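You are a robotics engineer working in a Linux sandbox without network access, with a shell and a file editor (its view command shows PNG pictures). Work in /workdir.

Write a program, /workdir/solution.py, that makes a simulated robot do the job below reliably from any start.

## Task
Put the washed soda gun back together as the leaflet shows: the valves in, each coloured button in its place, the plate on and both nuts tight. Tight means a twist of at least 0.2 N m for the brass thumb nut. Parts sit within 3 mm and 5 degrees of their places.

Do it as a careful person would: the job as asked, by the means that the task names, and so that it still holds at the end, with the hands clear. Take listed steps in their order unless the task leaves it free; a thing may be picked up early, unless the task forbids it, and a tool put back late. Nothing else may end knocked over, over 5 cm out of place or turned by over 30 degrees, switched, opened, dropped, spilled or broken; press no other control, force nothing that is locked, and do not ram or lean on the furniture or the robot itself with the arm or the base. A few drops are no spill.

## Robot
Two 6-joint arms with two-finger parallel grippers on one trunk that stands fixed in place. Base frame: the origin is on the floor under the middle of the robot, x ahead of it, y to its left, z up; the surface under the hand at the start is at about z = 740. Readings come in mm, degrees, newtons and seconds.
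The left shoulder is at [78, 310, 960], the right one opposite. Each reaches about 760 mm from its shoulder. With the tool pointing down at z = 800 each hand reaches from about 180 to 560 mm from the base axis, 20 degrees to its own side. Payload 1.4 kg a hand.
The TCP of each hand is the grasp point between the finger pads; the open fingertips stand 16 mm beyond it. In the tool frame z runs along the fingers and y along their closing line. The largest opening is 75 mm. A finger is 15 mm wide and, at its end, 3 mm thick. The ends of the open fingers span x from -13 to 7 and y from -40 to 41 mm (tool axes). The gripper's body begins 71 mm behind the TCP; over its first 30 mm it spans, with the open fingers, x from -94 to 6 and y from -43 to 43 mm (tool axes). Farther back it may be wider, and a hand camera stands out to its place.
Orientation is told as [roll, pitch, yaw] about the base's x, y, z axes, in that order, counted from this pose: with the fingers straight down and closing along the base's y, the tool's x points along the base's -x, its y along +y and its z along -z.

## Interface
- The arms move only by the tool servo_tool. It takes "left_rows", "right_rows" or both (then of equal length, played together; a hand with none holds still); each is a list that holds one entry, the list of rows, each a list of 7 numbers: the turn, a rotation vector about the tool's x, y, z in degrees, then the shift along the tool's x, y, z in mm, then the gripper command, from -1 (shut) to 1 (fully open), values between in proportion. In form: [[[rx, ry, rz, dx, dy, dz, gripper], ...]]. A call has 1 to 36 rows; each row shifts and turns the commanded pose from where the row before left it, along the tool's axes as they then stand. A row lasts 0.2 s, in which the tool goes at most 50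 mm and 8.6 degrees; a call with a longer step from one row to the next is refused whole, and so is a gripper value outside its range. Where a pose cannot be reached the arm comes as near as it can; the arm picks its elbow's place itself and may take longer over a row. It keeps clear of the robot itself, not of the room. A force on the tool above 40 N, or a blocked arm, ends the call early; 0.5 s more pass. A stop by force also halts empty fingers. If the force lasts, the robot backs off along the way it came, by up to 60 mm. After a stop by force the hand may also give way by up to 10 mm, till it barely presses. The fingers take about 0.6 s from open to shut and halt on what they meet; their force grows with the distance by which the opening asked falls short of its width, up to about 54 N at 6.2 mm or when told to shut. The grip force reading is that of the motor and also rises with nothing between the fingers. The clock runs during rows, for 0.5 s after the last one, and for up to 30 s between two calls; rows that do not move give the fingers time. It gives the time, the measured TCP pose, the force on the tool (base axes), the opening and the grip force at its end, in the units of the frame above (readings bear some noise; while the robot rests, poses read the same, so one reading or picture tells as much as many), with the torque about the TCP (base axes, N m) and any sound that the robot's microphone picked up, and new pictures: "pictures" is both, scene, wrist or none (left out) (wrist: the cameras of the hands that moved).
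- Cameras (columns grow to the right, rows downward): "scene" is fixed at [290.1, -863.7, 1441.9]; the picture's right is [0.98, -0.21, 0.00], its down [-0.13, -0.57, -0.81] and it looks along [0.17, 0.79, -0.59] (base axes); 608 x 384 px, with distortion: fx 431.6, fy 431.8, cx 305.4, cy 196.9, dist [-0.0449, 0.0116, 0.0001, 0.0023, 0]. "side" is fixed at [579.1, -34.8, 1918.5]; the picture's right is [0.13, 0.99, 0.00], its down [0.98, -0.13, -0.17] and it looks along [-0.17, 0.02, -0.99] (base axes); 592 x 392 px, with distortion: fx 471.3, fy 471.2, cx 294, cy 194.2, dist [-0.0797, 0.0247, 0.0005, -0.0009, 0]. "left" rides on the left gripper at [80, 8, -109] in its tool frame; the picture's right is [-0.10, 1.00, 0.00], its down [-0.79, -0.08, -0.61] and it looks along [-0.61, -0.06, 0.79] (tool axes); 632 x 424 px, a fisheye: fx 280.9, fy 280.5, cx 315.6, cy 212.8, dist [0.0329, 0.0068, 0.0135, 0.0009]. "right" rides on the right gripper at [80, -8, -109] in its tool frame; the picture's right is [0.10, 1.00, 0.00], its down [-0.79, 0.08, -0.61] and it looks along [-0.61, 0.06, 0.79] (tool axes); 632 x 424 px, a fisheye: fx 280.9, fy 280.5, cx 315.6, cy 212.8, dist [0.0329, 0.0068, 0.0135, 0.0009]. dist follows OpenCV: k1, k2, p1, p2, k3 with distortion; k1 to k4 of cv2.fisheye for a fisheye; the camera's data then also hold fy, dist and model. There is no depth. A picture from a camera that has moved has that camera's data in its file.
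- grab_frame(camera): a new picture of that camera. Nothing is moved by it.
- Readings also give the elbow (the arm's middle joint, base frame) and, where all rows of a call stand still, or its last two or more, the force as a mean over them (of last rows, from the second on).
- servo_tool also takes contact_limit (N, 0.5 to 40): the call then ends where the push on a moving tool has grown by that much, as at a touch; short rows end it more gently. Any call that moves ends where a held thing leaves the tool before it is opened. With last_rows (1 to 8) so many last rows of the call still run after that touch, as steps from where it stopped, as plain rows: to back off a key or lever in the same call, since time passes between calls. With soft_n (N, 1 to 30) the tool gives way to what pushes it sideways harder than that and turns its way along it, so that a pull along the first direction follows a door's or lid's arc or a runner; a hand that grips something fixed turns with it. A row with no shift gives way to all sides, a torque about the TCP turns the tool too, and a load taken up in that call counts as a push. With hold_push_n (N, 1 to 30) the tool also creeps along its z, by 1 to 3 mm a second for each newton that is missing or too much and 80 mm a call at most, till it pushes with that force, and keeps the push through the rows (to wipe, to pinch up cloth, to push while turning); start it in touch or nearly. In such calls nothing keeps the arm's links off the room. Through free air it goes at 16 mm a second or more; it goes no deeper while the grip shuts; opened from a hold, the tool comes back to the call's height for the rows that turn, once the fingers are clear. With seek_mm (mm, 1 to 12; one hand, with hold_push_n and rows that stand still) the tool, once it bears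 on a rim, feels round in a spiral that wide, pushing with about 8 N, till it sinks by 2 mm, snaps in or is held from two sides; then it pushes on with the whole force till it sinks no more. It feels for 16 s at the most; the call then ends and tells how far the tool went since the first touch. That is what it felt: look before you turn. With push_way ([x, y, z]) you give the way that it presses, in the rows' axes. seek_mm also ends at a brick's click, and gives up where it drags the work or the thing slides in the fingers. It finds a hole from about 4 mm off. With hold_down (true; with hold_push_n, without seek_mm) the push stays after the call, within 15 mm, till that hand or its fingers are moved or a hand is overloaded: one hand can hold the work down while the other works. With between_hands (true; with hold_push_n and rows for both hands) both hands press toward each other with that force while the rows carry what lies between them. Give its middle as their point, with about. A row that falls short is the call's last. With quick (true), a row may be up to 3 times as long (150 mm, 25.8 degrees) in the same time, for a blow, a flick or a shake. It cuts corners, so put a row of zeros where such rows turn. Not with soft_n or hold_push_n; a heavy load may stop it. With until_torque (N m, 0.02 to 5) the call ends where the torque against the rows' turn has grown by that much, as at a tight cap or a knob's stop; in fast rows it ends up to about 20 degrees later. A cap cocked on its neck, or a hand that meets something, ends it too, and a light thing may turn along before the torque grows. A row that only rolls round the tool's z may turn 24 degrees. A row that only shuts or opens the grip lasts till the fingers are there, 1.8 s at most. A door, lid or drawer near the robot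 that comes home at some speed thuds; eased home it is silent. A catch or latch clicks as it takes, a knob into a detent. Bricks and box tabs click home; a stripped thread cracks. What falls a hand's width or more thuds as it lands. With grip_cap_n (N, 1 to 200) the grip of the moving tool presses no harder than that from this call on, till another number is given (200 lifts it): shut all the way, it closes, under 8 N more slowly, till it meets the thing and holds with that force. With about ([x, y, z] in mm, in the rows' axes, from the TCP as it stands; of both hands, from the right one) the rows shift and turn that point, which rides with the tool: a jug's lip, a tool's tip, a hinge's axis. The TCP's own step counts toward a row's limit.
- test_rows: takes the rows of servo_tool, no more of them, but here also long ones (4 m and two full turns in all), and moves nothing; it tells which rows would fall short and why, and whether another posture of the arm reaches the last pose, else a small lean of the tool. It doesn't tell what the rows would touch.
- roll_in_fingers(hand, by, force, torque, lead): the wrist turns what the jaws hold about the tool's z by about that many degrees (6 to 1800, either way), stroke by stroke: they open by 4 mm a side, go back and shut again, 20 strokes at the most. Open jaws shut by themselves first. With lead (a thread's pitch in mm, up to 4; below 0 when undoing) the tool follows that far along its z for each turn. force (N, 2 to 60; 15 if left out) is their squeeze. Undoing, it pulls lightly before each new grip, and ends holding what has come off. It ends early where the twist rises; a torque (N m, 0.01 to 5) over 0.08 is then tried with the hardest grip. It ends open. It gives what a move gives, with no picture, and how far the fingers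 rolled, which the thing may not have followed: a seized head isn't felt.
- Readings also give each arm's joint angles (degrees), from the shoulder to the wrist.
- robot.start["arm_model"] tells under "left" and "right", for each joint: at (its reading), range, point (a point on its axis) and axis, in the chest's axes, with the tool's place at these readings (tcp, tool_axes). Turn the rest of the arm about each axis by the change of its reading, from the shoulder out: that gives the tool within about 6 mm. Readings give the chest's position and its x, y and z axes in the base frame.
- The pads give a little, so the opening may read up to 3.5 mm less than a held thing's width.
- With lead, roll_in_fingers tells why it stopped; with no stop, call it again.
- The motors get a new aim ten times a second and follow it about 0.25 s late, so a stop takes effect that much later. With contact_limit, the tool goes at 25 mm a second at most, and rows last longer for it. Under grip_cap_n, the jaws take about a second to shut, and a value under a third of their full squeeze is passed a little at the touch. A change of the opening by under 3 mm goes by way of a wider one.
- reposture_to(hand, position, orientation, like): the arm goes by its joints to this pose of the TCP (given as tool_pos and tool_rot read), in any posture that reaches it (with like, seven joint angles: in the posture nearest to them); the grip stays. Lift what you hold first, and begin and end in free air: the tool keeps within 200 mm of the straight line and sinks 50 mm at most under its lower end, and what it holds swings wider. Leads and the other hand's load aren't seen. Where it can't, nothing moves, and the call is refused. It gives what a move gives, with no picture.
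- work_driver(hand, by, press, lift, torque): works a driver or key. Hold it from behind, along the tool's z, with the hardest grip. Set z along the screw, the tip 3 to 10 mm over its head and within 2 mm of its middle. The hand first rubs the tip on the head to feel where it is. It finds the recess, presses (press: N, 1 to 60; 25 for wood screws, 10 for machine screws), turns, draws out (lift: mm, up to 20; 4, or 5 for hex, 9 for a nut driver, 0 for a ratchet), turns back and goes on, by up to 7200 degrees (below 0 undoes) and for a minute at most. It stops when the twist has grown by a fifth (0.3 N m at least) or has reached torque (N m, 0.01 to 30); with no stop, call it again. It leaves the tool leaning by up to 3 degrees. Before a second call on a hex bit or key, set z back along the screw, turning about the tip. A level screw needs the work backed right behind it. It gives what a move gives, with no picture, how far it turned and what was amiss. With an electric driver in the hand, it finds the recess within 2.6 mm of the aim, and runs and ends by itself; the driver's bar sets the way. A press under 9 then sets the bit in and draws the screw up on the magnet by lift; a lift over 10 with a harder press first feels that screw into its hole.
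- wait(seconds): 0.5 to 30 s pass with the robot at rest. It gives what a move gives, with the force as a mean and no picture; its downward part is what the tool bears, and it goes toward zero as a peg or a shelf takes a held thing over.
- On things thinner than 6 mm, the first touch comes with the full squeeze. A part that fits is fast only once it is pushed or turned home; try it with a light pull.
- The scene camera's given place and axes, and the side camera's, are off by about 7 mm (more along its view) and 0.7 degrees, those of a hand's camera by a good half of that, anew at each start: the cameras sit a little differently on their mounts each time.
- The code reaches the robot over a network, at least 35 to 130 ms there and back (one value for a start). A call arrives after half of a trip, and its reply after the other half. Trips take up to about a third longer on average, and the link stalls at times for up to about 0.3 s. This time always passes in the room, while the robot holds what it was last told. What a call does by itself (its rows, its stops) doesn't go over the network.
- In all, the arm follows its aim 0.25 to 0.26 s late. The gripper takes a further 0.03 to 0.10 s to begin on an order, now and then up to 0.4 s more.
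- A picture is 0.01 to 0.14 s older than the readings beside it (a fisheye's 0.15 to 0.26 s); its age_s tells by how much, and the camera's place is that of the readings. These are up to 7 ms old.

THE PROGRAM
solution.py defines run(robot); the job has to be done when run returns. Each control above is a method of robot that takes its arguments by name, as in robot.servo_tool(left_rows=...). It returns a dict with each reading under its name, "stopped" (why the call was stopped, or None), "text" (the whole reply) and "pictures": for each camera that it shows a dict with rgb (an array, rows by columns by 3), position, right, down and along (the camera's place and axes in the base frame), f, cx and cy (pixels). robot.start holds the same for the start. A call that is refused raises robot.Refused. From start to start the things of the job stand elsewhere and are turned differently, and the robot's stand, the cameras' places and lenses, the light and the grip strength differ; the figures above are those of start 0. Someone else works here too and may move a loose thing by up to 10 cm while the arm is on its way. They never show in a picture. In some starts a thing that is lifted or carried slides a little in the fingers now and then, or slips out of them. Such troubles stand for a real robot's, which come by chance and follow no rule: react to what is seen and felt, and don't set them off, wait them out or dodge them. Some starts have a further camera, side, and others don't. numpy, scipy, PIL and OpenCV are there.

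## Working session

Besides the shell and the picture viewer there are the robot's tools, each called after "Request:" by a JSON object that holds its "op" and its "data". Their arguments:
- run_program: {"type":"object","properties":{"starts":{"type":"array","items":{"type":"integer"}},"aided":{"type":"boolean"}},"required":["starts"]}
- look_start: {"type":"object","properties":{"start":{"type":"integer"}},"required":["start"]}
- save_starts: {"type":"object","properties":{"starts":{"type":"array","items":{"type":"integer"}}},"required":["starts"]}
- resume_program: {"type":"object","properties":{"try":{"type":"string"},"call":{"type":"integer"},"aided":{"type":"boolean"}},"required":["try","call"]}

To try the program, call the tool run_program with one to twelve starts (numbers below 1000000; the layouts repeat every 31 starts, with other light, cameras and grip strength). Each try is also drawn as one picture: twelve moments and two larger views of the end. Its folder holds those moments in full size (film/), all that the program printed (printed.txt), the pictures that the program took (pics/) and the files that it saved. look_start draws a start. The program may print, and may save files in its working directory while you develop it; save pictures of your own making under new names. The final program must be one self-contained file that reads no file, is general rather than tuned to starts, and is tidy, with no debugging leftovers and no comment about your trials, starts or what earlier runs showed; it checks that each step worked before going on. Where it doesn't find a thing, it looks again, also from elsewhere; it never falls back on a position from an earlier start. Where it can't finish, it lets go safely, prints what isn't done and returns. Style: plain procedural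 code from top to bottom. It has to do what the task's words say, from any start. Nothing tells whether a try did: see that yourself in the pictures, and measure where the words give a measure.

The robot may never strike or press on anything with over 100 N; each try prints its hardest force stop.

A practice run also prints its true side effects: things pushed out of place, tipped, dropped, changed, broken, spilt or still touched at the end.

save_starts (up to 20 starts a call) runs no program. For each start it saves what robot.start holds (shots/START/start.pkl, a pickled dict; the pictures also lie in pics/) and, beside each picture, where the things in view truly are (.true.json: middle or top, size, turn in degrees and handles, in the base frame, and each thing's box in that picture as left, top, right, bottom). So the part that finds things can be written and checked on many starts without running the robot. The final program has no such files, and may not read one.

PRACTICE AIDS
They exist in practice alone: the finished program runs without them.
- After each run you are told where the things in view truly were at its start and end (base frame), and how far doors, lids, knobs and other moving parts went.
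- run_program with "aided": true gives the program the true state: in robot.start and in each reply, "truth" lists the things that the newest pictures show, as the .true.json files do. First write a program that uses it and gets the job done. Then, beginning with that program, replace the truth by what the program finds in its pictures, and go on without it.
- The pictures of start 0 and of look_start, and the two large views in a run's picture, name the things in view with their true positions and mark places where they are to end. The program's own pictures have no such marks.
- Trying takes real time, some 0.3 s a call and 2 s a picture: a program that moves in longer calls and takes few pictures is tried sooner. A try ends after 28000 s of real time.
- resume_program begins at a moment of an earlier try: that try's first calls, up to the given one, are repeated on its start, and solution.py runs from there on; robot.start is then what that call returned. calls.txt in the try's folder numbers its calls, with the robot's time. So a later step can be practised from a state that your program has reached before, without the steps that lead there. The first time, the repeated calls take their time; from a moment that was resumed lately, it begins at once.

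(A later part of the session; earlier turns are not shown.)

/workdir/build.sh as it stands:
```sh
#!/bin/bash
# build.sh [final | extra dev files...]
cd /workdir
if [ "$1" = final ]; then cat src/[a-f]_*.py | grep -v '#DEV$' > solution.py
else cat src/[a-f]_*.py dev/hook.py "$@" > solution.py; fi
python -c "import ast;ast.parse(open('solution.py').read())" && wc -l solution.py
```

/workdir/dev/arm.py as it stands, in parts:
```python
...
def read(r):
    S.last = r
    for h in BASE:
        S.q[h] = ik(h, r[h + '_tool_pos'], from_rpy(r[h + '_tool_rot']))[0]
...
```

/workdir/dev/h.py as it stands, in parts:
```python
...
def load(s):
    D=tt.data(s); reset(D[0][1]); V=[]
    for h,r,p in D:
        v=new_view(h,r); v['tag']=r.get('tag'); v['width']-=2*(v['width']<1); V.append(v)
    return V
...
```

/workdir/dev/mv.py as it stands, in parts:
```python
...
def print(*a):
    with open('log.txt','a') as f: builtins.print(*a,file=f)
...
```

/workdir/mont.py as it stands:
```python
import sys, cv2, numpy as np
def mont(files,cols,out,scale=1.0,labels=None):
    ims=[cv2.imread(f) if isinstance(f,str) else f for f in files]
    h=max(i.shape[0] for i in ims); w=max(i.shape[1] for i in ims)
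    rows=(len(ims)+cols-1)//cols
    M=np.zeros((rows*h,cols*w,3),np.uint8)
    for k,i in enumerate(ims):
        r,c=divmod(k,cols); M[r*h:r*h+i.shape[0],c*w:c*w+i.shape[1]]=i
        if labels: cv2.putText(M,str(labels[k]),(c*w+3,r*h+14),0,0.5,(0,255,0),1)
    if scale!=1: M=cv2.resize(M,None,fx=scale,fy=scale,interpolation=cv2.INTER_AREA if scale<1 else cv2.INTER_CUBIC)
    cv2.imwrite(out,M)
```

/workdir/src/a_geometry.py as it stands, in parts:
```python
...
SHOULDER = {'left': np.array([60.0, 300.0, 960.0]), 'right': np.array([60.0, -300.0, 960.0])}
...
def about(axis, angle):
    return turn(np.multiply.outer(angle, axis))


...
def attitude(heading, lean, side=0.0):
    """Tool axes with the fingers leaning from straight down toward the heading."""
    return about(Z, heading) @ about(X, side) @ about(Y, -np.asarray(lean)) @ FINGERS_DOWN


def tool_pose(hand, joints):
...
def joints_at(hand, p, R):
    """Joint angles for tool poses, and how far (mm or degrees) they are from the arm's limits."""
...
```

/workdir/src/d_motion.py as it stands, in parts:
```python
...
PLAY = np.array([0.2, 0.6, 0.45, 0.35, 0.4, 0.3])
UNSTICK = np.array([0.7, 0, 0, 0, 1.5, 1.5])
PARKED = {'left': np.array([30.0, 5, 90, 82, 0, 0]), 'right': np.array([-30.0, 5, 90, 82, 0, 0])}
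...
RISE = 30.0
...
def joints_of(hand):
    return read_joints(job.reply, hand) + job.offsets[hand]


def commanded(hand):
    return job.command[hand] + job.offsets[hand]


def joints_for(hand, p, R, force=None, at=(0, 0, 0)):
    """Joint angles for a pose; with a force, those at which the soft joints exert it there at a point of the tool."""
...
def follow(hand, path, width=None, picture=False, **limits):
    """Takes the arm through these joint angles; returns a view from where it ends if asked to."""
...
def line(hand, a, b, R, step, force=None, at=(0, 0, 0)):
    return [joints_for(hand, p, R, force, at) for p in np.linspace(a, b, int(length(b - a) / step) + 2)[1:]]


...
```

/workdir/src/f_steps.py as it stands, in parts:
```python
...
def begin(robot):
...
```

```bash
cd /workdir; W=170 ./lg 022_start0 313 350 'held scores' | cut -c1-150
```

```text
v 313/63 . 104 l 13 [456.7 70.6 908.7] off [-2.2 -2.9 3.2] F [0.0, 0.3, 0.5] Mz -0.02 w 10.2 
v54 313/63 gun [439.95 51.72 840.54] moved [1.96 1.22 -1.98] tilt 0.47 0.74
v54 313/63 held [1.83 -0.16 21.79] axis [-0.18 -0. -0.98] moved [0.25 0.07 0.15] 0.66 at [458.41 69.26 886.93] ('gun va', [453.0, 63.0, 884.0], 'tilt'
v54 316/63 . 105 l 8 [461.7 74.4 886.5] off [0.6 0.4 7.] F [0.2, -0.2, 1.3] Mz 0.0 w 10.2 
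v54 316/63 lower miss [-0.86 0.37 -3.94] lag [-0. 0.44 0.12 -0.05 -0.05 0.1] had [0.27 0.38 -0.51 0.12 0.03 0.22] dir [0.09 6.66 -6.75]
v54 318/63 . 106 l 8 [460.5 74.7 882.8] off [-0.3 0.5 4.9] F [1.9, -1.1, 1.5] Mz 0.0 w 10.2 
v54 318/63 lower miss [0.32 0.1 -0.24] lag [-0.03 0.34 -0.53 0.41 0.17 -0.02] had [0.27 0.55 -0.46 0.1 0.01 0.26] dir [0.09 6.66 -6.75]
v54 319/63 . 107 l 2 [457.8 76.1 878.8] off [-2.7 1.4 -4.] F [1.0, -1.3, -0.1] Mz -0.02 w 10.2 
v55 319/63 gun [438.63 48.97 840.73] moved [-1.32 -2.75 0.19] tilt 0.68 0.71
v55 319/63 held [2.04 -0.04 21.99] axis [-0.16 -0. -0.99] moved [0.21 0.13 0.2] 0.57 at [459.26 74.99 856.77] ('gun va', [456.0, 71.0, 854.0], 'tilt',
v55 319/63 put start [-3.27 -3.2 19.43] over entry 2.89
v55 322/63 . 108 l 10 [463.1 71.3 875.3] off [0.6 1.3 9.1] F [2.6, -1.6, 5.4] Mz -0.04 w 10.4 
v55 323/63 . 109 l 2 [462.7 71.5 876.2] off [-0.3 0.2 0.9] F [4.9, -3.0, 2.2] Mz -0.03 w 10.4 
v56 323/64 gun [438.49 49.17 840.88] moved [-0.13 0.2 0.15] tilt 0.81 0.75
v56 323/64 held [1.84 -0.17 21.92] axis [-0.14 -0. -0.99] moved [-0.2 -0.13 -0.07] 0.51 at [464.42 70.14 854.34] ('gun va', [461.0, 66.0, 851.0], 'til
v56 323/64 put 0 off [-0.4 3.72 16.92] over entry 0.4 tilt 2.28
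v56 324/64 . 110 l 3 [460.7 73.6 884.] off [-2.6 2.4 -7.2] F [-0.7, 0.7, -1.3] Mz -0.02 w 10.4 
v57 327/64 . 111 l 10 [458.2 72.9 875.3] off [-1. 2.2 9.7] F [1.5, -0.2, 5.3] Mz 0.03 w 10.4 
v57 328/64 . 112 l 2 [458. 73.1 876.1] off [-0.2 0.2 0.8] F [2.4, -1.5, 1.7] Mz 0.0 w 10.4 
v58 328/64 gun [438.7 49.24 840.84] moved [0.21 0.07 -0.04] tilt 0.81 0.74
v58 328/64 held [2.05 -0.08 22.06] axis [-0.14 -0. -0.99] moved [0.21 0.09 0.15] 0.61 at [459.34 72.06 853.99] ('gun va', [456.0, 68.0, 851.0], 'tilt'
v58 328/64 put 0 off [-0.37 -2.01 16.6] over entry 0.1 tilt 1.82
v58 329/64 . 113 l 3 [455.6 74.7 885.4] off [-3. 1.9 -5.8] F [-0.6, 0.8, -1.1] Mz 0.02 w 10.4 
v59 332/64 . 114 l 10 [461.9 70.4 875.4] off [1.4 0.6 9.6] F [0.7, -0.8, 4.3] Mz -0.01 w 10.4 
v59 333/64 . 115 l 2 [461.1 70.7 876.] off [-0.8 0.4 0.6] F [1.6, -0.4, 1.4] Mz -0.05 w 10.4 
v60 333/64 gun [438.63 49.2 840.78] moved [-0.07 -0.04 -0.06] tilt 0.86 0.74
v60 333/64 held [1.78 -0.28 21.94] axis [-0.13 -0. -0.99] moved [-0.27 -0.2 -0.12] 0.51 at [462.68 69.26 854.11] ('gun va', [459.0, 65.0, 851.0], 'til
v60 333/64 put 0 off [1.16 2.48 16.81] over entry 0.31 tilt 3.2
v60 334/64 . 116 l 3 [459.6 71.8 884.2] off [-2. 1.4 -6.8] F [-0.1, 0.4, -1.3] Mz 0.01 w 10.4 
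v61 337/64 . 117 l 10 [461.7 69.6 875.8] off [-0.1 -0. 6.2] F [1.5, -0.7, 2.4] Mz 0.0 w 10.4 
v61 338/64 . 118 l 2 [461.5 69.2 876.2] off [-0.2 -0.4 0.4] F [0.5, 0.2, 0.2] Mz -0.02 w 10.4 
v62 338/64 gun [438.44 49.37 840.84] moved [-0.19 0.17 0.06] tilt 0.88 0.75
v62 338/65 held [1.55 -0.39 21.85] axis [-0.11 -0. -0.99] moved [-0.23 -0.11 -0.09] 0.49 at [462.23 67.92 854.38] ('gun va', [458.0, 64.0, 852.0], 'ti
v62 338/65 put 0.8 off [2.72 2.27 16.99] over entry 0.52 tilt 1.21
v62 339/65 . 119 l 3 [461. 69.8 887.7] off [-0.8 0.7 -2.6] F [-0.6, 1.3, 0.2] Mz -0.02 w 10.4 
v63 342/65 . 120 l 10 [457.1 74.8 875.7] off [-2.4 1.7 7.2] F [3.0, -0.6, 5.3] Mz 0.02 w 10.4 
v63 343/65 . 121 l 2 [456.8 74.7 876.] off [-0.3 -0.1 0.3] F [3.0, -1.6, 2.5] Mz -0.03 w 10.4 
v64 343/65 gun [438.32 49.34 840.55] moved [-0.12 -0.02 -0.29] tilt 1.0 0.69
v64 343/65 held [1.53 -0.24 21.92] axis [-0.1 -0. -1.] moved [-0.01 0.15 0.07] 0.6 at [457.47 73.56 854.05] ('gun va', [454.0, 70.0, 851.0], 'tilt', 3
v64 343/65 put -0.8 off [-1.03 -3.98 17.04] over entry 0.54 tilt 1.52
v64 344/65 . 122 l 3 [454.7 76.1 885.] off [-2.5 1.6 -5.5] F [-3.1, 1.6, -1.1] Mz 0.04 w 10.4 
v65 347/65 . 123 l 10 [461.2 72.2 869.4] off [-0.9 1.2 -0.1] F [1.4, -0.6, 0.4] Mz -0.01 w 10.4 
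v65 348/65 . 124 l 2 [460.8 72.2 867.4] off [-0.4 -0. -2.] F [2.6, -0.8, 0.1] Mz 0.0 w 10.4 
v66 348/65 gun [438.59 49.15 840.76] moved [0.27 -0.19 0.21] tilt 0.96 0.75
v66 348/65 held [1.65 -0.37 22.01] axis [-0.1 -0. -1.] moved [0.11 -0.13 0.09] 0.3 at [461.37 71.04 845.38] ('gun va', [458.0, 67.0, 843.0], 'tilt', 3
v66 348/65 put 0 off [-0.25 0.25 8.15] over entry -8.35 tilt 1.51
v66 350/65 . 125 l 5 [460.7 72.3 859.] off [1.4 -1.1 5.2] F [-0.5, -0.2, -1.0] Mz -0.03 w 10.4 
v66 350/65 . 126 l 2 [461. 72.2 859.2] off [0.3 -0.1 0.2] F [1.5, -0.6, 1.8] Mz -0.02 w 10.4 
v67 350/65 gun [438.67 49.34 840.66] moved [0.09 0.18 -0.1] tilt 0.85 0.75
v67 350/65 held [1.37 -0.44 21.84] axis [-0.1 -0. -1.] moved [-0.28 -0.07 -0.17] 0.07 at [461.77 70.79 837.39] ('gun va', [458.0, 67.0, 835.0], 'tilt'
v67 350/65 PRINT valve 1: the valve is not seen well in the fingers
```

```bash
cd /workdir; cat > dev/x_fine.py <<'EOF'


def run(robot):
    begin(robot)
    rng = np.random.default_rng(1)
    out = []
    hand = 'left'
    follow('right', [PARKED['right']])
    for r, brg, head, lean in ((400, -20, 40, 10), (470, -35, -95, 10), (440, -25, 20, 15)):
        p0 = SHOULDER[hand] * [1, 1, 0] + about(Z, brg) @ X * r + 905 * Z
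        R = attitude(head, lean)
        follow(hand, [joints_for(hand, p0 + 40 * Z, R)], 10)
        for step in (7.6, 16, 40):
            for trial in range(4):
                p = p0 + rng.normal(size=3) * 1.5
                rec = dict(r=r, step=step, goal=joints_for(hand, p, R), q=[], c=[])
                def go(path):
                    follow(hand, path)
                    rec['q'].append(joints_of(hand)); rec['c'].append(commanded(hand))
                top, rest = joints_for(hand, p + RISE * Z, R), line(hand, p + RISE * Z, p, R, step)
                ahead = PLAY * np.where(UNSTICK > 0, -1, np.clip(rest[-1] - top, -1, 1))
                go([j + ahead for j in [top + UNSTICK] * 2 + [top] * 2 + rest])
                go([joints_of(hand)])
                d = np.array([rng.uniform(-.3, .3), 0, 0, 0, 0, rng.uniform(-5, 5)])
                go([joints_of(hand) + d + np.sign(d) * PLAY])
                go([commanded(hand) + np.array([0, a, 0, 0, 0, 0]) for a in (1, 1.5, 2)])
                out.append(rec)
    _pickle.dump(out, open('fine.pkl', 'wb'))
EOF
./build.sh dev/x_fine.py
```

```text
1764 solution.py
```

Request:
{"op": "run_program", "data": {"starts": [0,1,6,7,9], "aided": true}}

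```text
start 0: the program ran to its end; ended at 186 s after 148 calls; force stops 0; side effects: none; picture: runs/023_start0/film.png
truly, at the start (base frame, mm): soda gun body middle [488.0, 63.0, 805.0], turned -90.0 degrees; gun valve middle [257.0, 177.0, 753.0], turned 56.0 degrees; blue gun button middle [401.0, 66.0, 758.0], turned 94.0 degrees; gun valve middle [578.0, 234.0, 753.0], turned -150.0 degrees; brown gun button middle [314.0, -205.0, 758.0], turned 45.0 degrees; gun valve middle [555.0, 91.0, 763.0], turned -11.0 degrees; yellow gun button middle [557.0, -229.0, 758.0], turned 128.0 degrees; gun valve middle [573.0, 410.0, 745.0], turned -5.0 degrees; green gun button middle [300.0, -24.0, 758.0], turned 55.0 degrees; gun valve middle [363.0, 10.0, 763.0], turned 171.0 degrees; red gun button middle [284.0, -67.0, 758.0], turned 156.0 degrees; gun valve middle [559.0, 185.0, 763.0], turned 4.0 degrees; orange gun button middle [492.0, -308.0, 748.0], turned 2.0 degrees; button plate middle [353.0, 216.0, 761.0], turned -90.0 degrees; brass thumb nut middle [444.0, 219.0, 761.0], turned -23.0 degrees; brass thumb nut middle [373.0, -156.0, 761.0], turned -133.0 degrees
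truly, at the end (base frame, mm): soda gun body middle [488.0, 63.0, 805.0], turned -90.0 degrees; gun valve middle [257.0, 177.0, 753.0], turned 56.0 degrees; blue gun button middle [401.0, 66.0, 758.0], turned 94.0 degrees; gun valve middle [578.0, 234.0, 753.0], turned -150.0 degrees; brown gun button middle [314.0, -205.0, 758.0], turned 45.0 degrees; gun valve middle [555.0, 91.0, 763.0], turned -11.0 degrees; yellow gun button middle [557.0, -229.0, 758.0], turned 128.0 degrees; gun valve middle [573.0, 410.0, 745.0], turned -5.0 degrees; green gun button middle [300.0, -24.0, 758.0], turned 55.0 degrees; gun valve middle [363.0, 10.0, 763.0], turned 171.0 degrees; red gun button middle [284.0, -67.0, 758.0], turned 156.0 degrees; gun valve middle [559.0, 185.0, 763.0], turned 4.0 degrees; orange gun button middle [492.0, -308.0, 748.0], turned 2.0 degrees; button plate middle [353.0, 216.0, 761.0], turned -90.0 degrees; brass thumb nut middle [444.0, 219.0, 761.0], turned -23.0 degrees; brass thumb nut middle [373.0, -156.0, 761.0], turned -133.0 degrees

start 1: the program ran to its end; ended at 187 s after 148 calls; force stops 0; side effects: none; picture: runs/023_start1/film.png
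truly, at the start (base frame, mm): soda gun body middle [543.0, 17.0, 805.0], turned 100.0 degrees; gun valve middle [520.0, 324.0, 763.0], turned -108.0 degrees; blue gun button middle [499.0, -187.0, 758.0], turned 159.0 degrees; gun valve middle [651.0, -5.0, 753.0], turned -20.0 degrees; brown gun button middle [638.0, 106.0, 748.0], turned -146.0 degrees; gun valve middle [326.0, 105.0, 763.0], turned -18.0 degrees; yellow gun button middle [411.0, -10.0, 758.0], turned -50.0 degrees; gun valve middle [338.0, 19.0, 763.0], turned 62.0 degrees; green gun button middle [542.0, -358.0, 748.0], turned 169.0 degrees; gun valve middle [590.0, 339.0, 753.0], turned -106.0 degrees; red gun button middle [457.0, -189.0, 758.0], turned -5.0 degrees; gun valve middle [349.0, -88.0, 763.0], turned 12.0 degrees; orange gun button middle [356.0, 58.0, 758.0], turned 158.0 degrees; button plate middle [400.0, 155.0, 761.0], turned -90.0 degrees; brass thumb nut middle [420.0, -384.0, 751.0], turned 112.0 degrees; brass thumb nut middle [482.0, -395.0, 751.0], turned -179.0 degrees
truly, at the end (base frame, mm): soda gun body middle [543.0, 17.0, 805.0], turned 100.0 degrees; gun valve middle [520.0, 324.0, 763.0], turned -108.0 degrees; blue gun button middle [499.0, -187.0, 758.0], turned 159.0 degrees; gun valve middle [651.0, -5.0, 753.0], turned -20.0 degrees; brown gun button middle [638.0, 106.0, 748.0], turned -146.0 degrees; gun valve middle [326.0, 105.0, 763.0], turned -18.0 degrees; yellow gun button middle [411.0, -10.0, 758.0], turned -50.0 degrees; gun valve middle [338.0, 19.0, 763.0], turned 62.0 degrees; green gun button middle [542.0, -358.0, 748.0], turned 169.0 degrees; gun valve middle [590.0, 339.0, 753.0], turned -106.0 degrees; red gun button middle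 [457.0, -189.0, 758.0], turned -5.0 degrees; gun valve middle [349.0, -88.0, 763.0], turned 12.0 degrees; orange gun button middle [356.0, 58.0, 758.0], turned 158.0 degrees; button plate middle [400.0, 155.0, 761.0], turned -90.0 degrees; brass thumb nut middle [420.0, -384.0, 751.0], turned 112.0 degrees; brass thumb nut middle [482.0, -395.0, 751.0], turned -179.0 degrees

start 6: the program ran to its end; ended at 186 s after 148 calls; force stops 0; side effects: none; picture: runs/023_start6/film.png
truly, at the start (base frame, mm): soda gun body middle [590.0, -19.0, 804.0], turned -174.0 degrees; gun valve middle [637.0, 344.0, 753.0], turned 95.0 degrees; blue gun button middle [554.0, -348.0, 748.0], turned -142.0 degrees; gun valve middle [510.0, 228.0, 763.0], turned 56.0 degrees; brown gun button middle [576.0, -127.0, 758.0], turned 10.0 degrees; gun valve middle [630.0, 311.0, 763.0], turned 115.0 degrees; yellow gun button middle [416.0, -118.0, 758.0], turned 130.0 degrees; gun valve middle [612.0, 99.0, 763.0], turned -152.0 degrees; green gun button middle [542.0, -188.0, 758.0], turned -35.0 degrees; gun valve middle [683.0, 254.0, 753.0], turned -90.0 degrees; red gun button middle [387.0, -222.0, 758.0], turned 109.0 degrees; gun valve middle [391.0, 253.0, 763.0], turned 164.0 degrees; orange gun button middle [504.0, -132.0, 758.0], turned 115.0 degrees; button plate middle [443.0, 157.0, 761.0], turned -90.0 degrees; brass thumb nut middle [454.0, -232.0, 761.0], turned -132.0 degrees; brass thumb nut middle [387.0, -72.0, 761.0], turned -98.0 degrees
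truly, at the end (base frame, mm): soda gun body middle [590.0, -19.0, 804.0], turned -174.0 degrees; gun valve middle [637.0, 344.0, 753.0], turned 95.0 degrees; blue gun button middle [554.0, -348.0, 748.0], turned -142.0 degrees; gun valve middle [510.0, 228.0, 763.0], turned 56.0 degrees; brown gun button middle [576.0, -127.0, 758.0], turned 10.0 degrees; gun valve middle [630.0, 311.0, 763.0], turned 115.0 degrees; yellow gun button middle [416.0, -118.0, 758.0], turned 130.0 degrees; gun valve middle [612.0, 99.0, 763.0], turned -152.0 degrees; green gun button middle [542.0, -188.0, 758.0], turned -35.0 degrees; gun valve middle [683.0, 254.0, 753.0], turned -90.0 degrees; red gun button middle [387.0, -222.0, 758.0], turned 109.0 degrees; gun valve middle [391.0, 253.0, 763.0], turned 164.0 degrees; orange gun button middle [504.0, -132.0, 758.0], turned 115.0 degrees; button plate middle [443.0, 157.0, 761.0], turned -90.0 degrees; brass thumb nut middle [454.0, -232.0, 761.0], turned -132.0 degrees; brass thumb nut middle [387.0, -72.0, 761.0], turned -98.0 degrees

start 7: the program ran to its end; ended at 182 s after 148 calls; force stops 0; side effects: none; picture: runs/023_start7/film.png
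truly, at the start (base frame, mm): soda gun body middle [602.0, 35.0, 803.0], turned 5.0 degrees; blue gun button middle [437.0, -266.0, 758.0], turned -54.0 degrees; gun valve middle [370.0, 270.0, 763.0], turned 164.0 degrees; brown gun button middle [522.0, -74.0, 758.0], turned -49.0 degrees; gun valve middle [497.0, 160.0, 763.0], turned -138.0 degrees; yellow gun button middle [322.0, -249.0, 758.0], turned -138.0 degrees; gun valve middle [450.0, 249.0, 763.0], turned 76.0 degrees; green gun button middle [406.0, -101.0, 758.0], turned 60.0 degrees; gun valve middle [370.0, 50.0, 763.0], turned -81.0 degrees; red gun button middle [443.0, -225.0, 758.0], turned -43.0 degrees; gun valve middle [495.0, 121.0, 763.0], turned 125.0 degrees; orange gun button middle [323.0, -163.0, 758.0], turned -84.0 degrees; button plate middle [389.0, 156.0, 761.0], turned -91.0 degrees; brass thumb nut middle [635.0, -70.0, 751.0], turned 120.0 degrees; brass thumb nut middle [396.0, -215.0, 761.0], turned -66.0 degrees; door lever middle [89.0, 672.0, 1021.0], turned to -0.0 degrees (shut 0.0, open 40.0)
truly, at the end (base frame, mm): soda gun body middle [602.0, 35.0, 803.0], turned 5.0 degrees; blue gun button middle [437.0, -266.0, 758.0], turned -54.0 degrees; gun valve middle [370.0, 270.0, 763.0], turned 164.0 degrees; brown gun button middle [522.0, -74.0, 758.0], turned -49.0 degrees; gun valve middle [497.0, 160.0, 763.0], turned -138.0 degrees; yellow gun button middle [322.0, -249.0, 758.0], turned -138.0 degrees; gun valve middle [450.0, 249.0, 763.0], turned 76.0 degrees; green gun button middle [406.0, -101.0, 758.0], turned 60.0 degrees; gun valve middle [370.0, 50.0, 763.0], turned -81.0 degrees; red gun button middle [443.0, -225.0, 758.0], turned -43.0 degrees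; gun valve middle [495.0, 121.0, 763.0], turned 125.0 degrees; orange gun button middle [323.0, -163.0, 758.0], turned -84.0 degrees; button plate middle [389.0, 156.0, 761.0], turned -91.0 degrees; brass thumb nut middle [635.0, -70.0, 751.0], turned 120.0 degrees; brass thumb nut middle [396.0, -215.0, 761.0], turned -66.0 degrees; blue parts board middle [456.0, 4.0, 754.0], turned -91.0 degrees
truly, parts that move: door lever turns from 0 (shut) to 40 (open) degrees: -0 at the start, -0 to -0 on the way, -0 at the end

start 9: the program ran to its end; ended at 180 s after 148 calls; force stops 0; side effects: none; picture: runs/023_start9/film.png
truly, at the start (base frame, mm): soda gun body middle [515.0, 158.0, 804.0], turned -174.0 degrees; gun valve middle [288.0, 63.0, 763.0], turned 48.0 degrees; blue gun button middle [442.0, -85.0, 758.0], turned -73.0 degrees; gun valve middle [524.0, 387.0, 753.0], turned 79.0 degrees; brown gun button middle [424.0, 61.0, 758.0], turned -158.0 degrees; gun valve middle [340.0, -63.0, 763.0], turned 115.0 degrees; yellow gun button middle [246.0, -45.0, 758.0], turned 60.0 degrees; gun valve middle [350.0, 113.0, 763.0], turned 100.0 degrees; green gun button middle [299.0, 18.0, 758.0], turned 110.0 degrees; gun valve middle [381.0, 358.0, 763.0], turned 71.0 degrees; red gun button middle [506.0, -133.0, 758.0], turned -52.0 degrees; gun valve middle [484.0, -49.0, 763.0], turned 171.0 degrees; orange gun button middle [228.0, 86.0, 758.0], turned 112.0 degrees; button plate middle [300.0, 205.0, 761.0], turned -90.0 degrees; brass thumb nut middle [517.0, 42.0, 761.0], turned 104.0 degrees; brass thumb nut middle [294.0, -267.0, 761.0], turned 55.0 degrees
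truly, at the end (base frame, mm): soda gun body middle [515.0, 158.0, 804.0], turned -174.0 degrees; gun valve middle [288.0, 63.0, 763.0], turned 48.0 degrees; blue gun button middle [442.0, -85.0, 758.0], turned -73.0 degrees; gun valve middle [524.0, 387.0, 753.0], turned 79.0 degrees; brown gun button middle [424.0, 61.0, 758.0], turned -158.0 degrees; gun valve middle [340.0, -63.0, 763.0], turned 115.0 degrees; yellow gun button middle [246.0, -45.0, 758.0], turned 60.0 degrees; gun valve middle [350.0, 113.0, 763.0], turned 100.0 degrees; green gun button middle [299.0, 18.0, 758.0], turned 110.0 degrees; gun valve middle [381.0, 358.0, 763.0], turned 71.0 degrees; red gun button middle [506.0, -133.0, 758.0], turned -52.0 degrees; gun valve middle [484.0, -49.0, 763.0], turned 171.0 degrees; orange gun button middle [228.0, 86.0, 758.0], turned 112.0 degrees; button plate middle [300.0, 205.0, 761.0], turned -90.0 degrees; brass thumb nut middle [517.0, 42.0, 761.0], turned 104.0 degrees; brass thumb nut middle [294.0, -267.0, 761.0], turned 55.0 degrees
```

```bash
cd /workdir; cat dev/h.py | head -30; cat > dev/f1.py <<'EOF'
from h import *
np.set_printoptions(precision=2,suppress=True,linewidth=200)
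for s in (0,1,6,7,9):
    O=pickle.load(open('/workdir/runs/023_start%d/fine.pkl'%s,'rb'))
    print('start',s)
    for step in (7.6,16,40):
        L=[];E=[]
        for r in (400,470,440):
            A=[o for o in O if o['step']==step and o['r']==r]
            lag=np.array([o['goal']-o['q'][0] for o in A]); L.append(lag)
            e=np.array([ (tool_pose('left',o['q'][0])[0]-tool_pose('left',o['goal'])[0])@about(Z,o['goal'][0]) for o in A]); E.append(e)
        L=np.array(L);E=np.array(E)
        print(' step',step,'lag mean',L.mean((0,1)),'sd',L.reshape(-1,6).std(0),'| e mean',E.mean((0,1)),'sd',E.reshape(-1,3).std(0),'within',E.std(1,ddof=1).mean(0))
    d=np.array([o['q'][1]-o['q'][0] for o in O]); print(' relax mean',d.mean(0),'sd',d.std(0))
    d=np.array([o['q'][2]-o['c'][2]+np.sign(o['c'][2]-o['q'][1])*PLAY*[1,0,0,0,0,1] for o in O]); print(' nudge mean',d.mean(0),'sd',d.std(0))
    d=np.array([o['q'][3]-o['q'][2] for o in O]); print(' J2 mean',d.mean(0),'sd',d.std(0))
EOF
cd dev; python f1.py
```

```text
import sys, glob, pickle, json, time; sys.path.insert(0,'/workdir/dev'); sys.path.insert(0,'/workdir')
for f in sorted(glob.glob('/workdir/src/[a-f]_*.py')): exec(compile(open(f).read(),f,'exec'))
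from mont import mont
import t as tt
np.set_printoptions(precision=2,suppress=True,linewidth=170)
cv2.setNumThreads(1)
def reset(start):
    job.offsets={h:np.zeros(6) for h in HANDS}; job.mount={}
    for h in HANDS:
        pic=start['pictures'][h]; p,R=tool_pose(h,read_joints(start,h))
        job.mount[h]=dict(p=(pic['position']-p)@R,R=R.T@turn(turn_of(np.array([pic['right'],pic['down'],pic['along']]).T)))
def load(s):
    D=tt.data(s); reset(D[0][1]); V=[]
    for h,r,p in D:
        v=new_view(h,r); v['tag']=r.get('tag'); v['width']-=2*(v['width']<1); V.append(v)
    return V
def draw(v,things,scale=2,others=(),mask=True):
    im=cv2.resize(v['rgb'][...,::-1],None,fx=scale,fy=scale,interpolation=cv2.INTER_CUBIC)
    B=[o for t in [*things,*others] for o in [t]+t['riders'] if o['kind'] in SOLIDS]
    for t in things:
        rows=edges_of(t,v)
        if t['kind']!='fingers': rows=rows[in_sight(v,open_area(v,2),rows[:,:3],B)]
        if not len(rows): continue
        for u in project(v,rows[:,:3]):
            x,y=np.rint((u+.5)*scale-.5).astype(int)
            if 0<=x<im.shape[1] and 0<=y<im.shape[0]: im[y:y+1+(scale<3),x:x+1+(scale<3)]=(0,255,0) if t['kind']!='button' else (255,0,255)
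    if mask: cv2.drawContours(im,cv2.findContours(cv2.resize(open_area(v),None,fx=scale,fy=scale,interpolation=0),1,1)[0],-1,(0,0,255),1)
    return im
def fingers_in(v): return new_thing('fingers',v['eye'],v['R'])
def kind_of(t): return 'valve' if 'valve' in t['name'] else 'nut' if 'nut' in t['name'] else 'button' if 'gun button' in t['name'] else 'plate' if 'plate' in t['name'] else 'gun' if 'body' in t['name'] else None
start 0
 step 7.6 lag mean [-0.02 -0.26 -0.06 -0.06  0.17 -0.01] sd [0.08 0.27 0.27 0.17 0.14 0.11] | e mean [-0.78 -0.3  -2.14] sd [0.79 0.59 1.86] within [0.84 0.48 1.84]
 step 16 lag mean [-0.03 -0.31 -0.15  0.03  0.19 -0.01] sd [0.07 0.25 0.38 0.25 0.09 0.1 ] | e mean [-0.82 -0.31 -2.95] sd [0.75 0.67 1.38] within [0.65 0.74 1.32]
 step 40 lag mean [ 0.02 -0.31 -0.12  0.    0.23  0.03] sd [0.12 0.21 0.46 0.28 0.13 0.16] | e mean [-0.81 -0.9  -2.77] sd [1.15 0.82 1.14] within [0.62 0.67 1.09]
 relax mean [ 0.08 -0.    0.12  0.05  0.04  0.03] sd [0.07 0.07 0.19 0.16 0.04 0.05]
 nudge mean [ 0.03  0.02  0.01  0.09 -0.03  0.04] sd [0.08 0.06 0.2  0.17 0.07 0.16]
 J2 mean [-0.    1.08  0.24 -0.17 -0.   -0.03] sd [0.08 0.21 0.26 0.24 0.07 0.19]
start 1
 step 7.6 lag mean [-0.02 -0.3  -0.18  0.    0.27  0.01] sd [0.06 0.31 0.24 0.21 0.13 0.11] | e mean [-1.07 -0.65 -2.96] sd [0.62 0.39 1.78] within [0.52 0.38 1.56]
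 step 16 lag mean [ 0.   -0.42 -0.1  -0.02  0.26  0.03] sd [0.09 0.31 0.31 0.27 0.11 0.1 ] | e mean [-1.02 -0.82 -3.61] sd [0.37 0.56 1.91] within [0.35 0.61 1.73]
 step 40 lag mean [-0.04 -0.54  0.12 -0.06  0.25 -0.06] sd [0.14 0.33 0.39 0.25 0.13 0.2 ] | e mean [-0.34 -0.44 -3.5 ] sd [0.65 1.34 2.1 ] within [0.51 0.86 1.73]
 relax mean [ 0.1  -0.03  0.13  0.04  0.04  0.03] sd [0.07 0.13 0.22 0.18 0.05 0.06]
 nudge mean [ 0.05 -0.    0.02  0.03 -0.02  0.09] sd [0.1  0.08 0.17 0.13 0.07 0.17]
 J2 mean [ 0.01  1.12  0.26 -0.11 -0.04 -0.02] sd [0.1  0.17 0.25 0.21 0.09 0.18]
start 6
 step 7.6 lag mean [ 0.03 -0.4  -0.13 -0.04  0.27  0.1 ] sd [0.05 0.34 0.29 0.28 0.09 0.11] | e mean [-1.22 -1.03 -3.53] sd [0.74 0.48 2.31] within [0.74 0.47 2.48]
 step 16 lag mean [-0.03 -0.5   0.02 -0.1   0.29  0.04] sd [0.12 0.41 0.5  0.3  0.06 0.17] | e mean [-0.9  -0.67 -3.68] sd [1.33 0.9  1.99] within [0.98 0.91 1.19]
 step 40 lag mean [-0.04 -0.8   0.32 -0.2   0.29  0.02] sd [0.1  0.54 0.84 0.53 0.1  0.19] | e mean [-0.16 -0.55 -4.37] sd [1.27 0.66 1.7 ] within [1.33 0.66 1.7 ]
 relax mean [ 0.1  -0.03  0.1   0.08  0.01  0.04] sd [0.06 0.1  0.37 0.22 0.06 0.05]
 nudge mean [ 0.06  0.    0.04  0.03 -0.02  0.01] sd [0.09 0.07 0.28 0.2  0.07 0.18]
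 J2 mean [ 0.06  1.16  0.18 -0.08 -0.06  0.01] sd [0.12 0.25 0.32 0.24 0.06 0.23]
start 7
 step 7.6 lag mean [ 0.01 -0.14 -0.23  0.12  0.17  0.07] sd [0.1  0.21 0.25 0.2  0.06 0.15] | e mean [-0.73 -0.55 -2.03] sd [0.64 0.7  1.64] within [0.54 0.51 1.49]
 step 16 lag mean [-0.02 -0.03 -0.42  0.25  0.15  0.05] sd [0.09 0.31 0.47 0.29 0.1  0.11] | e mean [-0.77 -0.29 -2.06] sd [0.96 0.56 1.8 ] within [0.95 0.39 1.62]
 step 40 lag mean [-0.01  0.03 -0.44  0.18  0.15 -0.05] sd [0.12 0.28 0.68 0.43 0.14 0.17] | e mean [-1.22 -0.38 -1.7 ] sd [1.14 0.97 1.71] within [1.27 1.   1.79]
 relax mean [ 0.1  -0.    0.22 -0.03  0.04  0.04] sd [0.07 0.06 0.23 0.17 0.06 0.07]
 nudge mean [ 0.02 -0.02  0.25 -0.15  0.01  0.13] sd [0.07 0.08 0.3  0.22 0.05 0.17]
 J2 mean [-0.    1.    0.25 -0.05  0.02 -0.02] sd [0.08 0.24 0.35 0.29 0.07 0.18]
start 9
 step 7.6 lag mean [ 0.03 -0.19 -0.48  0.2   0.1   0.04] sd [0.06 0.23 0.35 0.26 0.12 0.18] | e mean [-1.42 -0.5  -3.45] sd [0.69 0.48 1.64] within [0.61 0.3  1.62]
 step 16 lag mean [ 0.03 -0.21 -0.45  0.18  0.09 -0.01] sd [0.08 0.24 0.28 0.17 0.11 0.11] | e mean [-1.41 -0.45 -3.42] sd [0.65 0.56 1.65] within [0.46 0.61 1.54]
 step 40 lag mean [ 0.   -0.38 -0.35  0.18  0.1  -0.06] sd [0.09 0.17 0.31 0.21 0.12 0.15] | e mean [-1.12 -0.3  -4.27] sd [0.71 0.58 1.16] within [0.47 0.54 1.06]
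 relax mean [ 0.09 -0.01  0.2  -0.04  0.05  0.03] sd [0.06 0.09 0.28 0.22 0.04 0.04]
 nudge mean [ 0.06 -0.02  0.14 -0.04 -0.02  0.06] sd [0.08 0.08 0.24 0.21 0.06 0.15]
 J2 mean [-0.01  1.08  0.28 -0.15  0.01  0.03] sd [0.1  0.23 0.31 0.31 0.07 0.2 ]
```

```bash
cd /workdir; cat > dev/f2.py <<'EOF'
from h import *
np.set_printoptions(precision=2,suppress=True,linewidth=200)
P=lambda q,o:(tool_pose('left',q)[0])@about(Z,o['goal'][0])
for s in (0,1,6,7,9):
    O=pickle.load(open('/workdir/runs/023_start%d/fine.pkl'%s,'rb'))
    print('start',s)
    d=np.array([P(o['q'][1],o)-P(o['q'][0],o) for o in O]); print(' relax mean',d.mean(0),'sd',d.std(0),'max',np.abs(d).max(0))
    d=np.array([P(o['q'][2],o)-P(o['c'][2]-np.sign(o['c'][2]-o['q'][1])*PLAY*[1,0,0,0,0,1],o) for o in O]); print(' nudge mean',d.mean(0),'sd',d.std(0),'max',np.abs(d).max(0))
    E=[]
    for o in O:
        a=P(o['q'][2],o); b=P(o['q'][3],o); arc=P(o['q'][2]+[0,1,0,0,0,0],o)-a
        E.append(np.r_[(b-a-arc*(b-a)[2]/arc[2])[:2],(b-a)[2]])
    d=np.array(E); print(' J2 mean',d.mean(0),'sd',d.std(0),'max',np.abs(d).max(0))
O=pickle.load(open('/workdir/runs/023_start0/fine.pkl','rb'))
for o in O[:4]:
    for q,c in zip(o['q'],o['c']): print(q-o['goal'],c-o['goal'],P(q,o)-P(o['goal'],o))
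    print()
EOF
cd dev; python f2.py; python - <<'EOF'
import pickle
s=pickle.load(open('/workdir/shots/0/start.pkl','rb')) if __import__('os').path.exists('/workdir/shots/0/start.pkl') else None
if s: print({k:v for k,v in s.items() if k.startswith('left')})
EOF
```

```text
start 0
 relax mean [-0.73  0.72 -0.51] sd [0.56 0.47 0.69] max [1.63 1.62 1.9 ]
 nudge mean [-0.48  0.13 -0.17] sd [0.45 0.57 0.7 ] max [1.45 1.32 2.31]
 J2 mean [-0.19 -0.04 -8.81] sd [0.73 0.51 1.02] max [ 2.04  1.49 11.1 ]
start 1
 relax mean [-0.74  0.92 -0.37] sd [0.62 0.48 0.89] max [2.61 2.19 2.9 ]
 nudge mean [-0.31  0.39 -0.1 ] sd [0.54 0.81 0.38] max [1.67 2.47 1.18]
 J2 mean [-0.5  -0.07 -9.21] sd [0.64 0.6  1.39] max [ 1.7   1.32 13.2 ]
start 6
 relax mean [-0.76  0.78 -0.23] sd [0.97 0.45 1.45] max [2.36 2.14 5.1 ]
 nudge mean [-0.39  0.39 -0.2 ] sd [0.7  0.66 1.02] max [1.94 1.51 2.91]
 J2 mean [-0.34  0.29 -9.18] sd [0.73 0.87 1.82] max [ 1.81  2.07 13.8 ]
start 7
 relax mean [-0.83  0.87 -0.95] sd [0.66 0.5  0.91] max [2.42 2.08 4.3 ]
 nudge mean [-0.51  0.24 -0.92] sd [0.53 0.46 0.99] max [1.7  1.36 3.19]
 J2 mean [-0.74  0.04 -8.31] sd [0.67 0.49 1.36] max [ 2.68  1.32 11.2 ]
start 9
 relax mean [-0.71  0.86 -0.82] sd [0.6  0.36 1.02] max [1.91 1.91 4.9 ]
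 nudge mean [-0.43  0.4  -0.48] sd [0.56 0.5  0.83] max [2.38 1.51 2.93]
 J2 mean [-0.43 -0.02 -8.96] sd [0.68 0.64 1.49] max [ 1.54  1.59 12.8 ]
[-0.11 -0.27  0.09 -0.13 -0.08  0.04] [-0.2   0.41  0.45 -0.35 -0.4  -0.3 ] [ 0.32 -0.97  1.4 ]
[ 0.02 -0.28  0.12  0.15 -0.    0.02] [-0.11 -0.27  0.09 -0.13 -0.08  0.04] [-1.    0.18  1.3 ]
[ 0.27 -0.39  0.41 -0.1  -0.04 -1.8 ] [ 0.49 -0.28  0.12  0.15 -0.   -2.16] [-0.01  1.02  0.8 ]
[ 0.31  1.2   0.08  0.52 -0.1  -1.82] [ 0.49  1.72  0.12  0.15 -0.   -2.16] [-2.57  1.14 -8.2 ]

[ 0.11  0.5   0.35 -0.17 -0.17  0.01] [-0.2   0.4   0.45 -0.35 -0.4  -0.3 ] [-1.5   0.26 -4.77]
[ 0.16  0.49  0.36 -0.18 -0.17  0.07] [ 0.11  0.5   0.35 -0.17 -0.17  0.01] [-1.53  0.67 -4.77]
[ 0.39  0.5   0.26 -0.1  -0.19 -4.55] [ 0.39  0.49  0.36 -0.18 -0.17 -4.96] [ 1.82  0.4  -4.37]
[ 0.23  1.8   0.33 -0.03 -0.12 -4.81] [ 0.39  2.49  0.36 -0.18 -0.17 -4.96] [ -0.18  -0.57 -13.37]

[-0.03  0.62  0.23  0.   -0.05 -0.05] [-0.2   0.44  0.45 -0.35 -0.4  -0.3 ] [-1.79 -0.39 -5.1 ]
[ 0.05  0.63  0.23 -0.01 -0.06  0.02] [-0.03  0.62  0.23  0.   -0.05 -0.05] [-1.75  0.15 -5.1 ]
[ 0.3   0.72  0.07  0.18 -0.25 -1.81] [ 0.42  0.63  0.23 -0.01 -0.06 -2.25] [-0.55  0.65 -5.  ]
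[ 0.27  1.89  0.29 -0.07 -0.16 -2.1 ] [ 0.42  2.63  0.23 -0.01 -0.06 -2.25] [ -1.78   0.56 -13.7 ]

[ 0.09  0.65 -0.35  0.35 -0.07 -0.1 ] [-0.2   0.42  0.45 -0.35 -0.4  -0.3 ] [-0.31  0.37 -2.76]
[ 0.18  0.66 -0.41  0.56  0.03 -0.04] [ 0.09  0.65 -0.35  0.35 -0.07 -0.1 ] [-0.93  1.32 -2.56]
[-0.07  0.69 -0.48  0.78 -0.01 -2.68] [-0.2   0.66 -0.41  0.56  0.03 -2.71] [ 0.13 -1.59 -2.46]
[ 0.14  1.89 -0.31  0.65  0.   -2.65] [-0.2   2.66 -0.41  0.56  0.03 -2.71] [ -1.42  -0.1  -11.16]

{'left_tool_pos': [275.7, 443.8, 1007.9], 'left_tool_rot': [0.7, 0.0, 0.2], 'left_contact_force': [0.2, -1.4, -0.1], 'left_moment': [0.0, 0.02, 0.01], 'left_width': 75.0, 'left_grasp_force': 0.1, 'left_joint angles': [-28.6, 5.4, 0.0, 92.6, 81.7, 90.6, -28.5], 'left_elbow': [100.3, 320.5, 1222.2]}
```

```bash
cd /workdir; cat > dev/x_fine.py <<'EOF'


def run(robot):
    begin(robot)
    rng = np.random.default_rng(1)
    out = []
    hand = 'left'
    follow('right', [PARKED['right']])
    for r, brg, head, lean, z in ((380, -20, 20, 10, 900), (470, -35, -75, 10, 900), (520, -25, -25, 20, 900), (430, -25, -25, 0, 900),
                                  (320, 35, 35, 10, 790), (450, 30, 60, 10, 790), (420, 30, 30, 45, 790), (330, 35, 35, -35, 790)):
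        p0 = SHOULDER[hand] * [1, 1, 0] + about(Z, brg) @ X * r + z * Z
        R = attitude(head, lean)
        follow(hand, [joints_for(hand, p0 * [1, 1, 0] + 950 * Z, R)], 10)
        for trial in range(2):
            for variant in range(4):
                p = p0 + rng.normal(size=3) * 1.5
                goal = joints_for(hand, p, R)
                before = joints_for(hand, p + 30 * Z, R) + rng.choice([-1, 1], 6) * [1, 1.5, 1.5, 2, 2, 2]
                top, rest = joints_for(hand, p + RISE * Z, R), np.array(line(hand, p + RISE * Z, p, R, 7.6))
                way = np.clip(goal - top, -1, 1)
                un = UNSTICK.copy()
                if variant in (1, 2):
                    extra = np.array([0, min(0, goal[1] - top[1] - 1.5 * variant), 0, 0, 0, 0])
                    rest = rest + np.linspace(1, 0, len(rest) + 1)[1:, None] * extra
                    top = top + extra
                    un[1] = -1.3
                    way[1] = 1
                if variant == 3:
                    top[1], rest[:, 1] = min(top[1], goal[1]), np.minimum(rest[:, 1], goal[1])
                    un[1] = -2.5
                    way[1] = 1
                ahead = PLAY * np.where(UNSTICK > 0, -1, way)
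                follow(hand, [before] * 2 + [j + ahead for j in [top + un] * 2 + [top] * 2 + list(rest)])
                out.append(dict(key=(r, lean, z), variant=variant, goal=goal, q=joints_of(hand), way=goal - joints_for(hand, p + RISE * Z, R)))
        follow(hand, [joints_for(hand, p0 * [1, 1, 0] + 950 * Z, R)], 10)
    _pickle.dump(out, open('fine.pkl', 'wb'))
EOF
./build.sh dev/x_fine.py; cd dev; python - <<'EOF'
from h import *
hand='left'
for r, brg, head, lean, z in ((380, -20, 20, 10, 900), (470, -35, -75, 10, 900), (520, -25, -25, 20, 900), (430, -25, -25, 0, 900),
                                  (320, 35, 35, 10, 790), (450, 30, 60, 10, 790), (420, 30, 30, 45, 790), (330, 35, 35, -35, 790)):
    p0 = SHOULDER[hand] * [1, 1, 0] + about(Z, brg) @ X * r + z * Z
    R = attitude(head, lean)
    a,b,c=joints_at(hand,p0,R),joints_at(hand,p0+30*Z,R),joints_at(hand,p0*[1,1,0]+950*Z,R)
    print(a[1].round(),b[1].round(),c[1].round(),a[0],(a[0]-b[0])[1:4])
EOF
```

```text
1772 solution.py
32.0 25.0 21.0 [-18.6   25.77  90.16  56.22   6.22 -38.17] [ 1.06  5.37 -6.42]
17.0 9.0 2.0 [-36.14  49.05  52.09  71.04  -6.26  38.44] [-1.35  9.3  -7.95]
22.0 11.0 2.0 [-25.    51.97  47.67  60.36  -0.     0.  ] [-1.99 10.57 -8.58]
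9.0 1.0 -5.0 [-25.    50.03  51.36  78.62   0.    -0.  ] [-1.33  9.27 -7.94]
55.0 56.0 27.0 [ 35.    24.95 119.73  25.32   0.    -0.  ] [ 4.11  2.38 -6.49]
44.0 38.0 10.0 [ 30.92  49.06  77.7   44.47   4.84 -28.71] [ 2.56  2.6  -5.16]
43.0 44.0 59.0 [ 30.    26.05 132.45 -23.51   0.    -0.  ] [ 5.75  1.35 -7.1 ]
-3.0 -6.0 -33.0 [35.   69.99 54.47 90.54 -0.    0.  ] [ 3.23  0.65 -3.88]
```

```bash
cd /workdir; sed -i 's/(430, -25, -25, 0, 900)/(420, -25, -25, 8, 890)/; s/(330, 35, 35, -35, 790)/(260, 50, 50, -25, 790)/; s/(470, -35, -75, 10, 900)/(470, -35, -75, 15, 895)/; s/p0 \* \[1, 1, 0\] + 950 \* Z/p0 * [1, 1, 0] + (935 if z > 800 else 860) * Z/g' dev/x_fine.py; python - <<'EOF'
s=open('/workdir/dev/x_fine.py').read()
s=s.replace("        R = attitude(head, lean)\n","        R = attitude(head, lean)\n        if r == 320:\n            follow(hand, [PARKED[hand]])\n")
open('/workdir/dev/x_fine.py','w').write(s)
EOF
./build.sh dev/x_fine.py
```

```text
1774 solution.py
```

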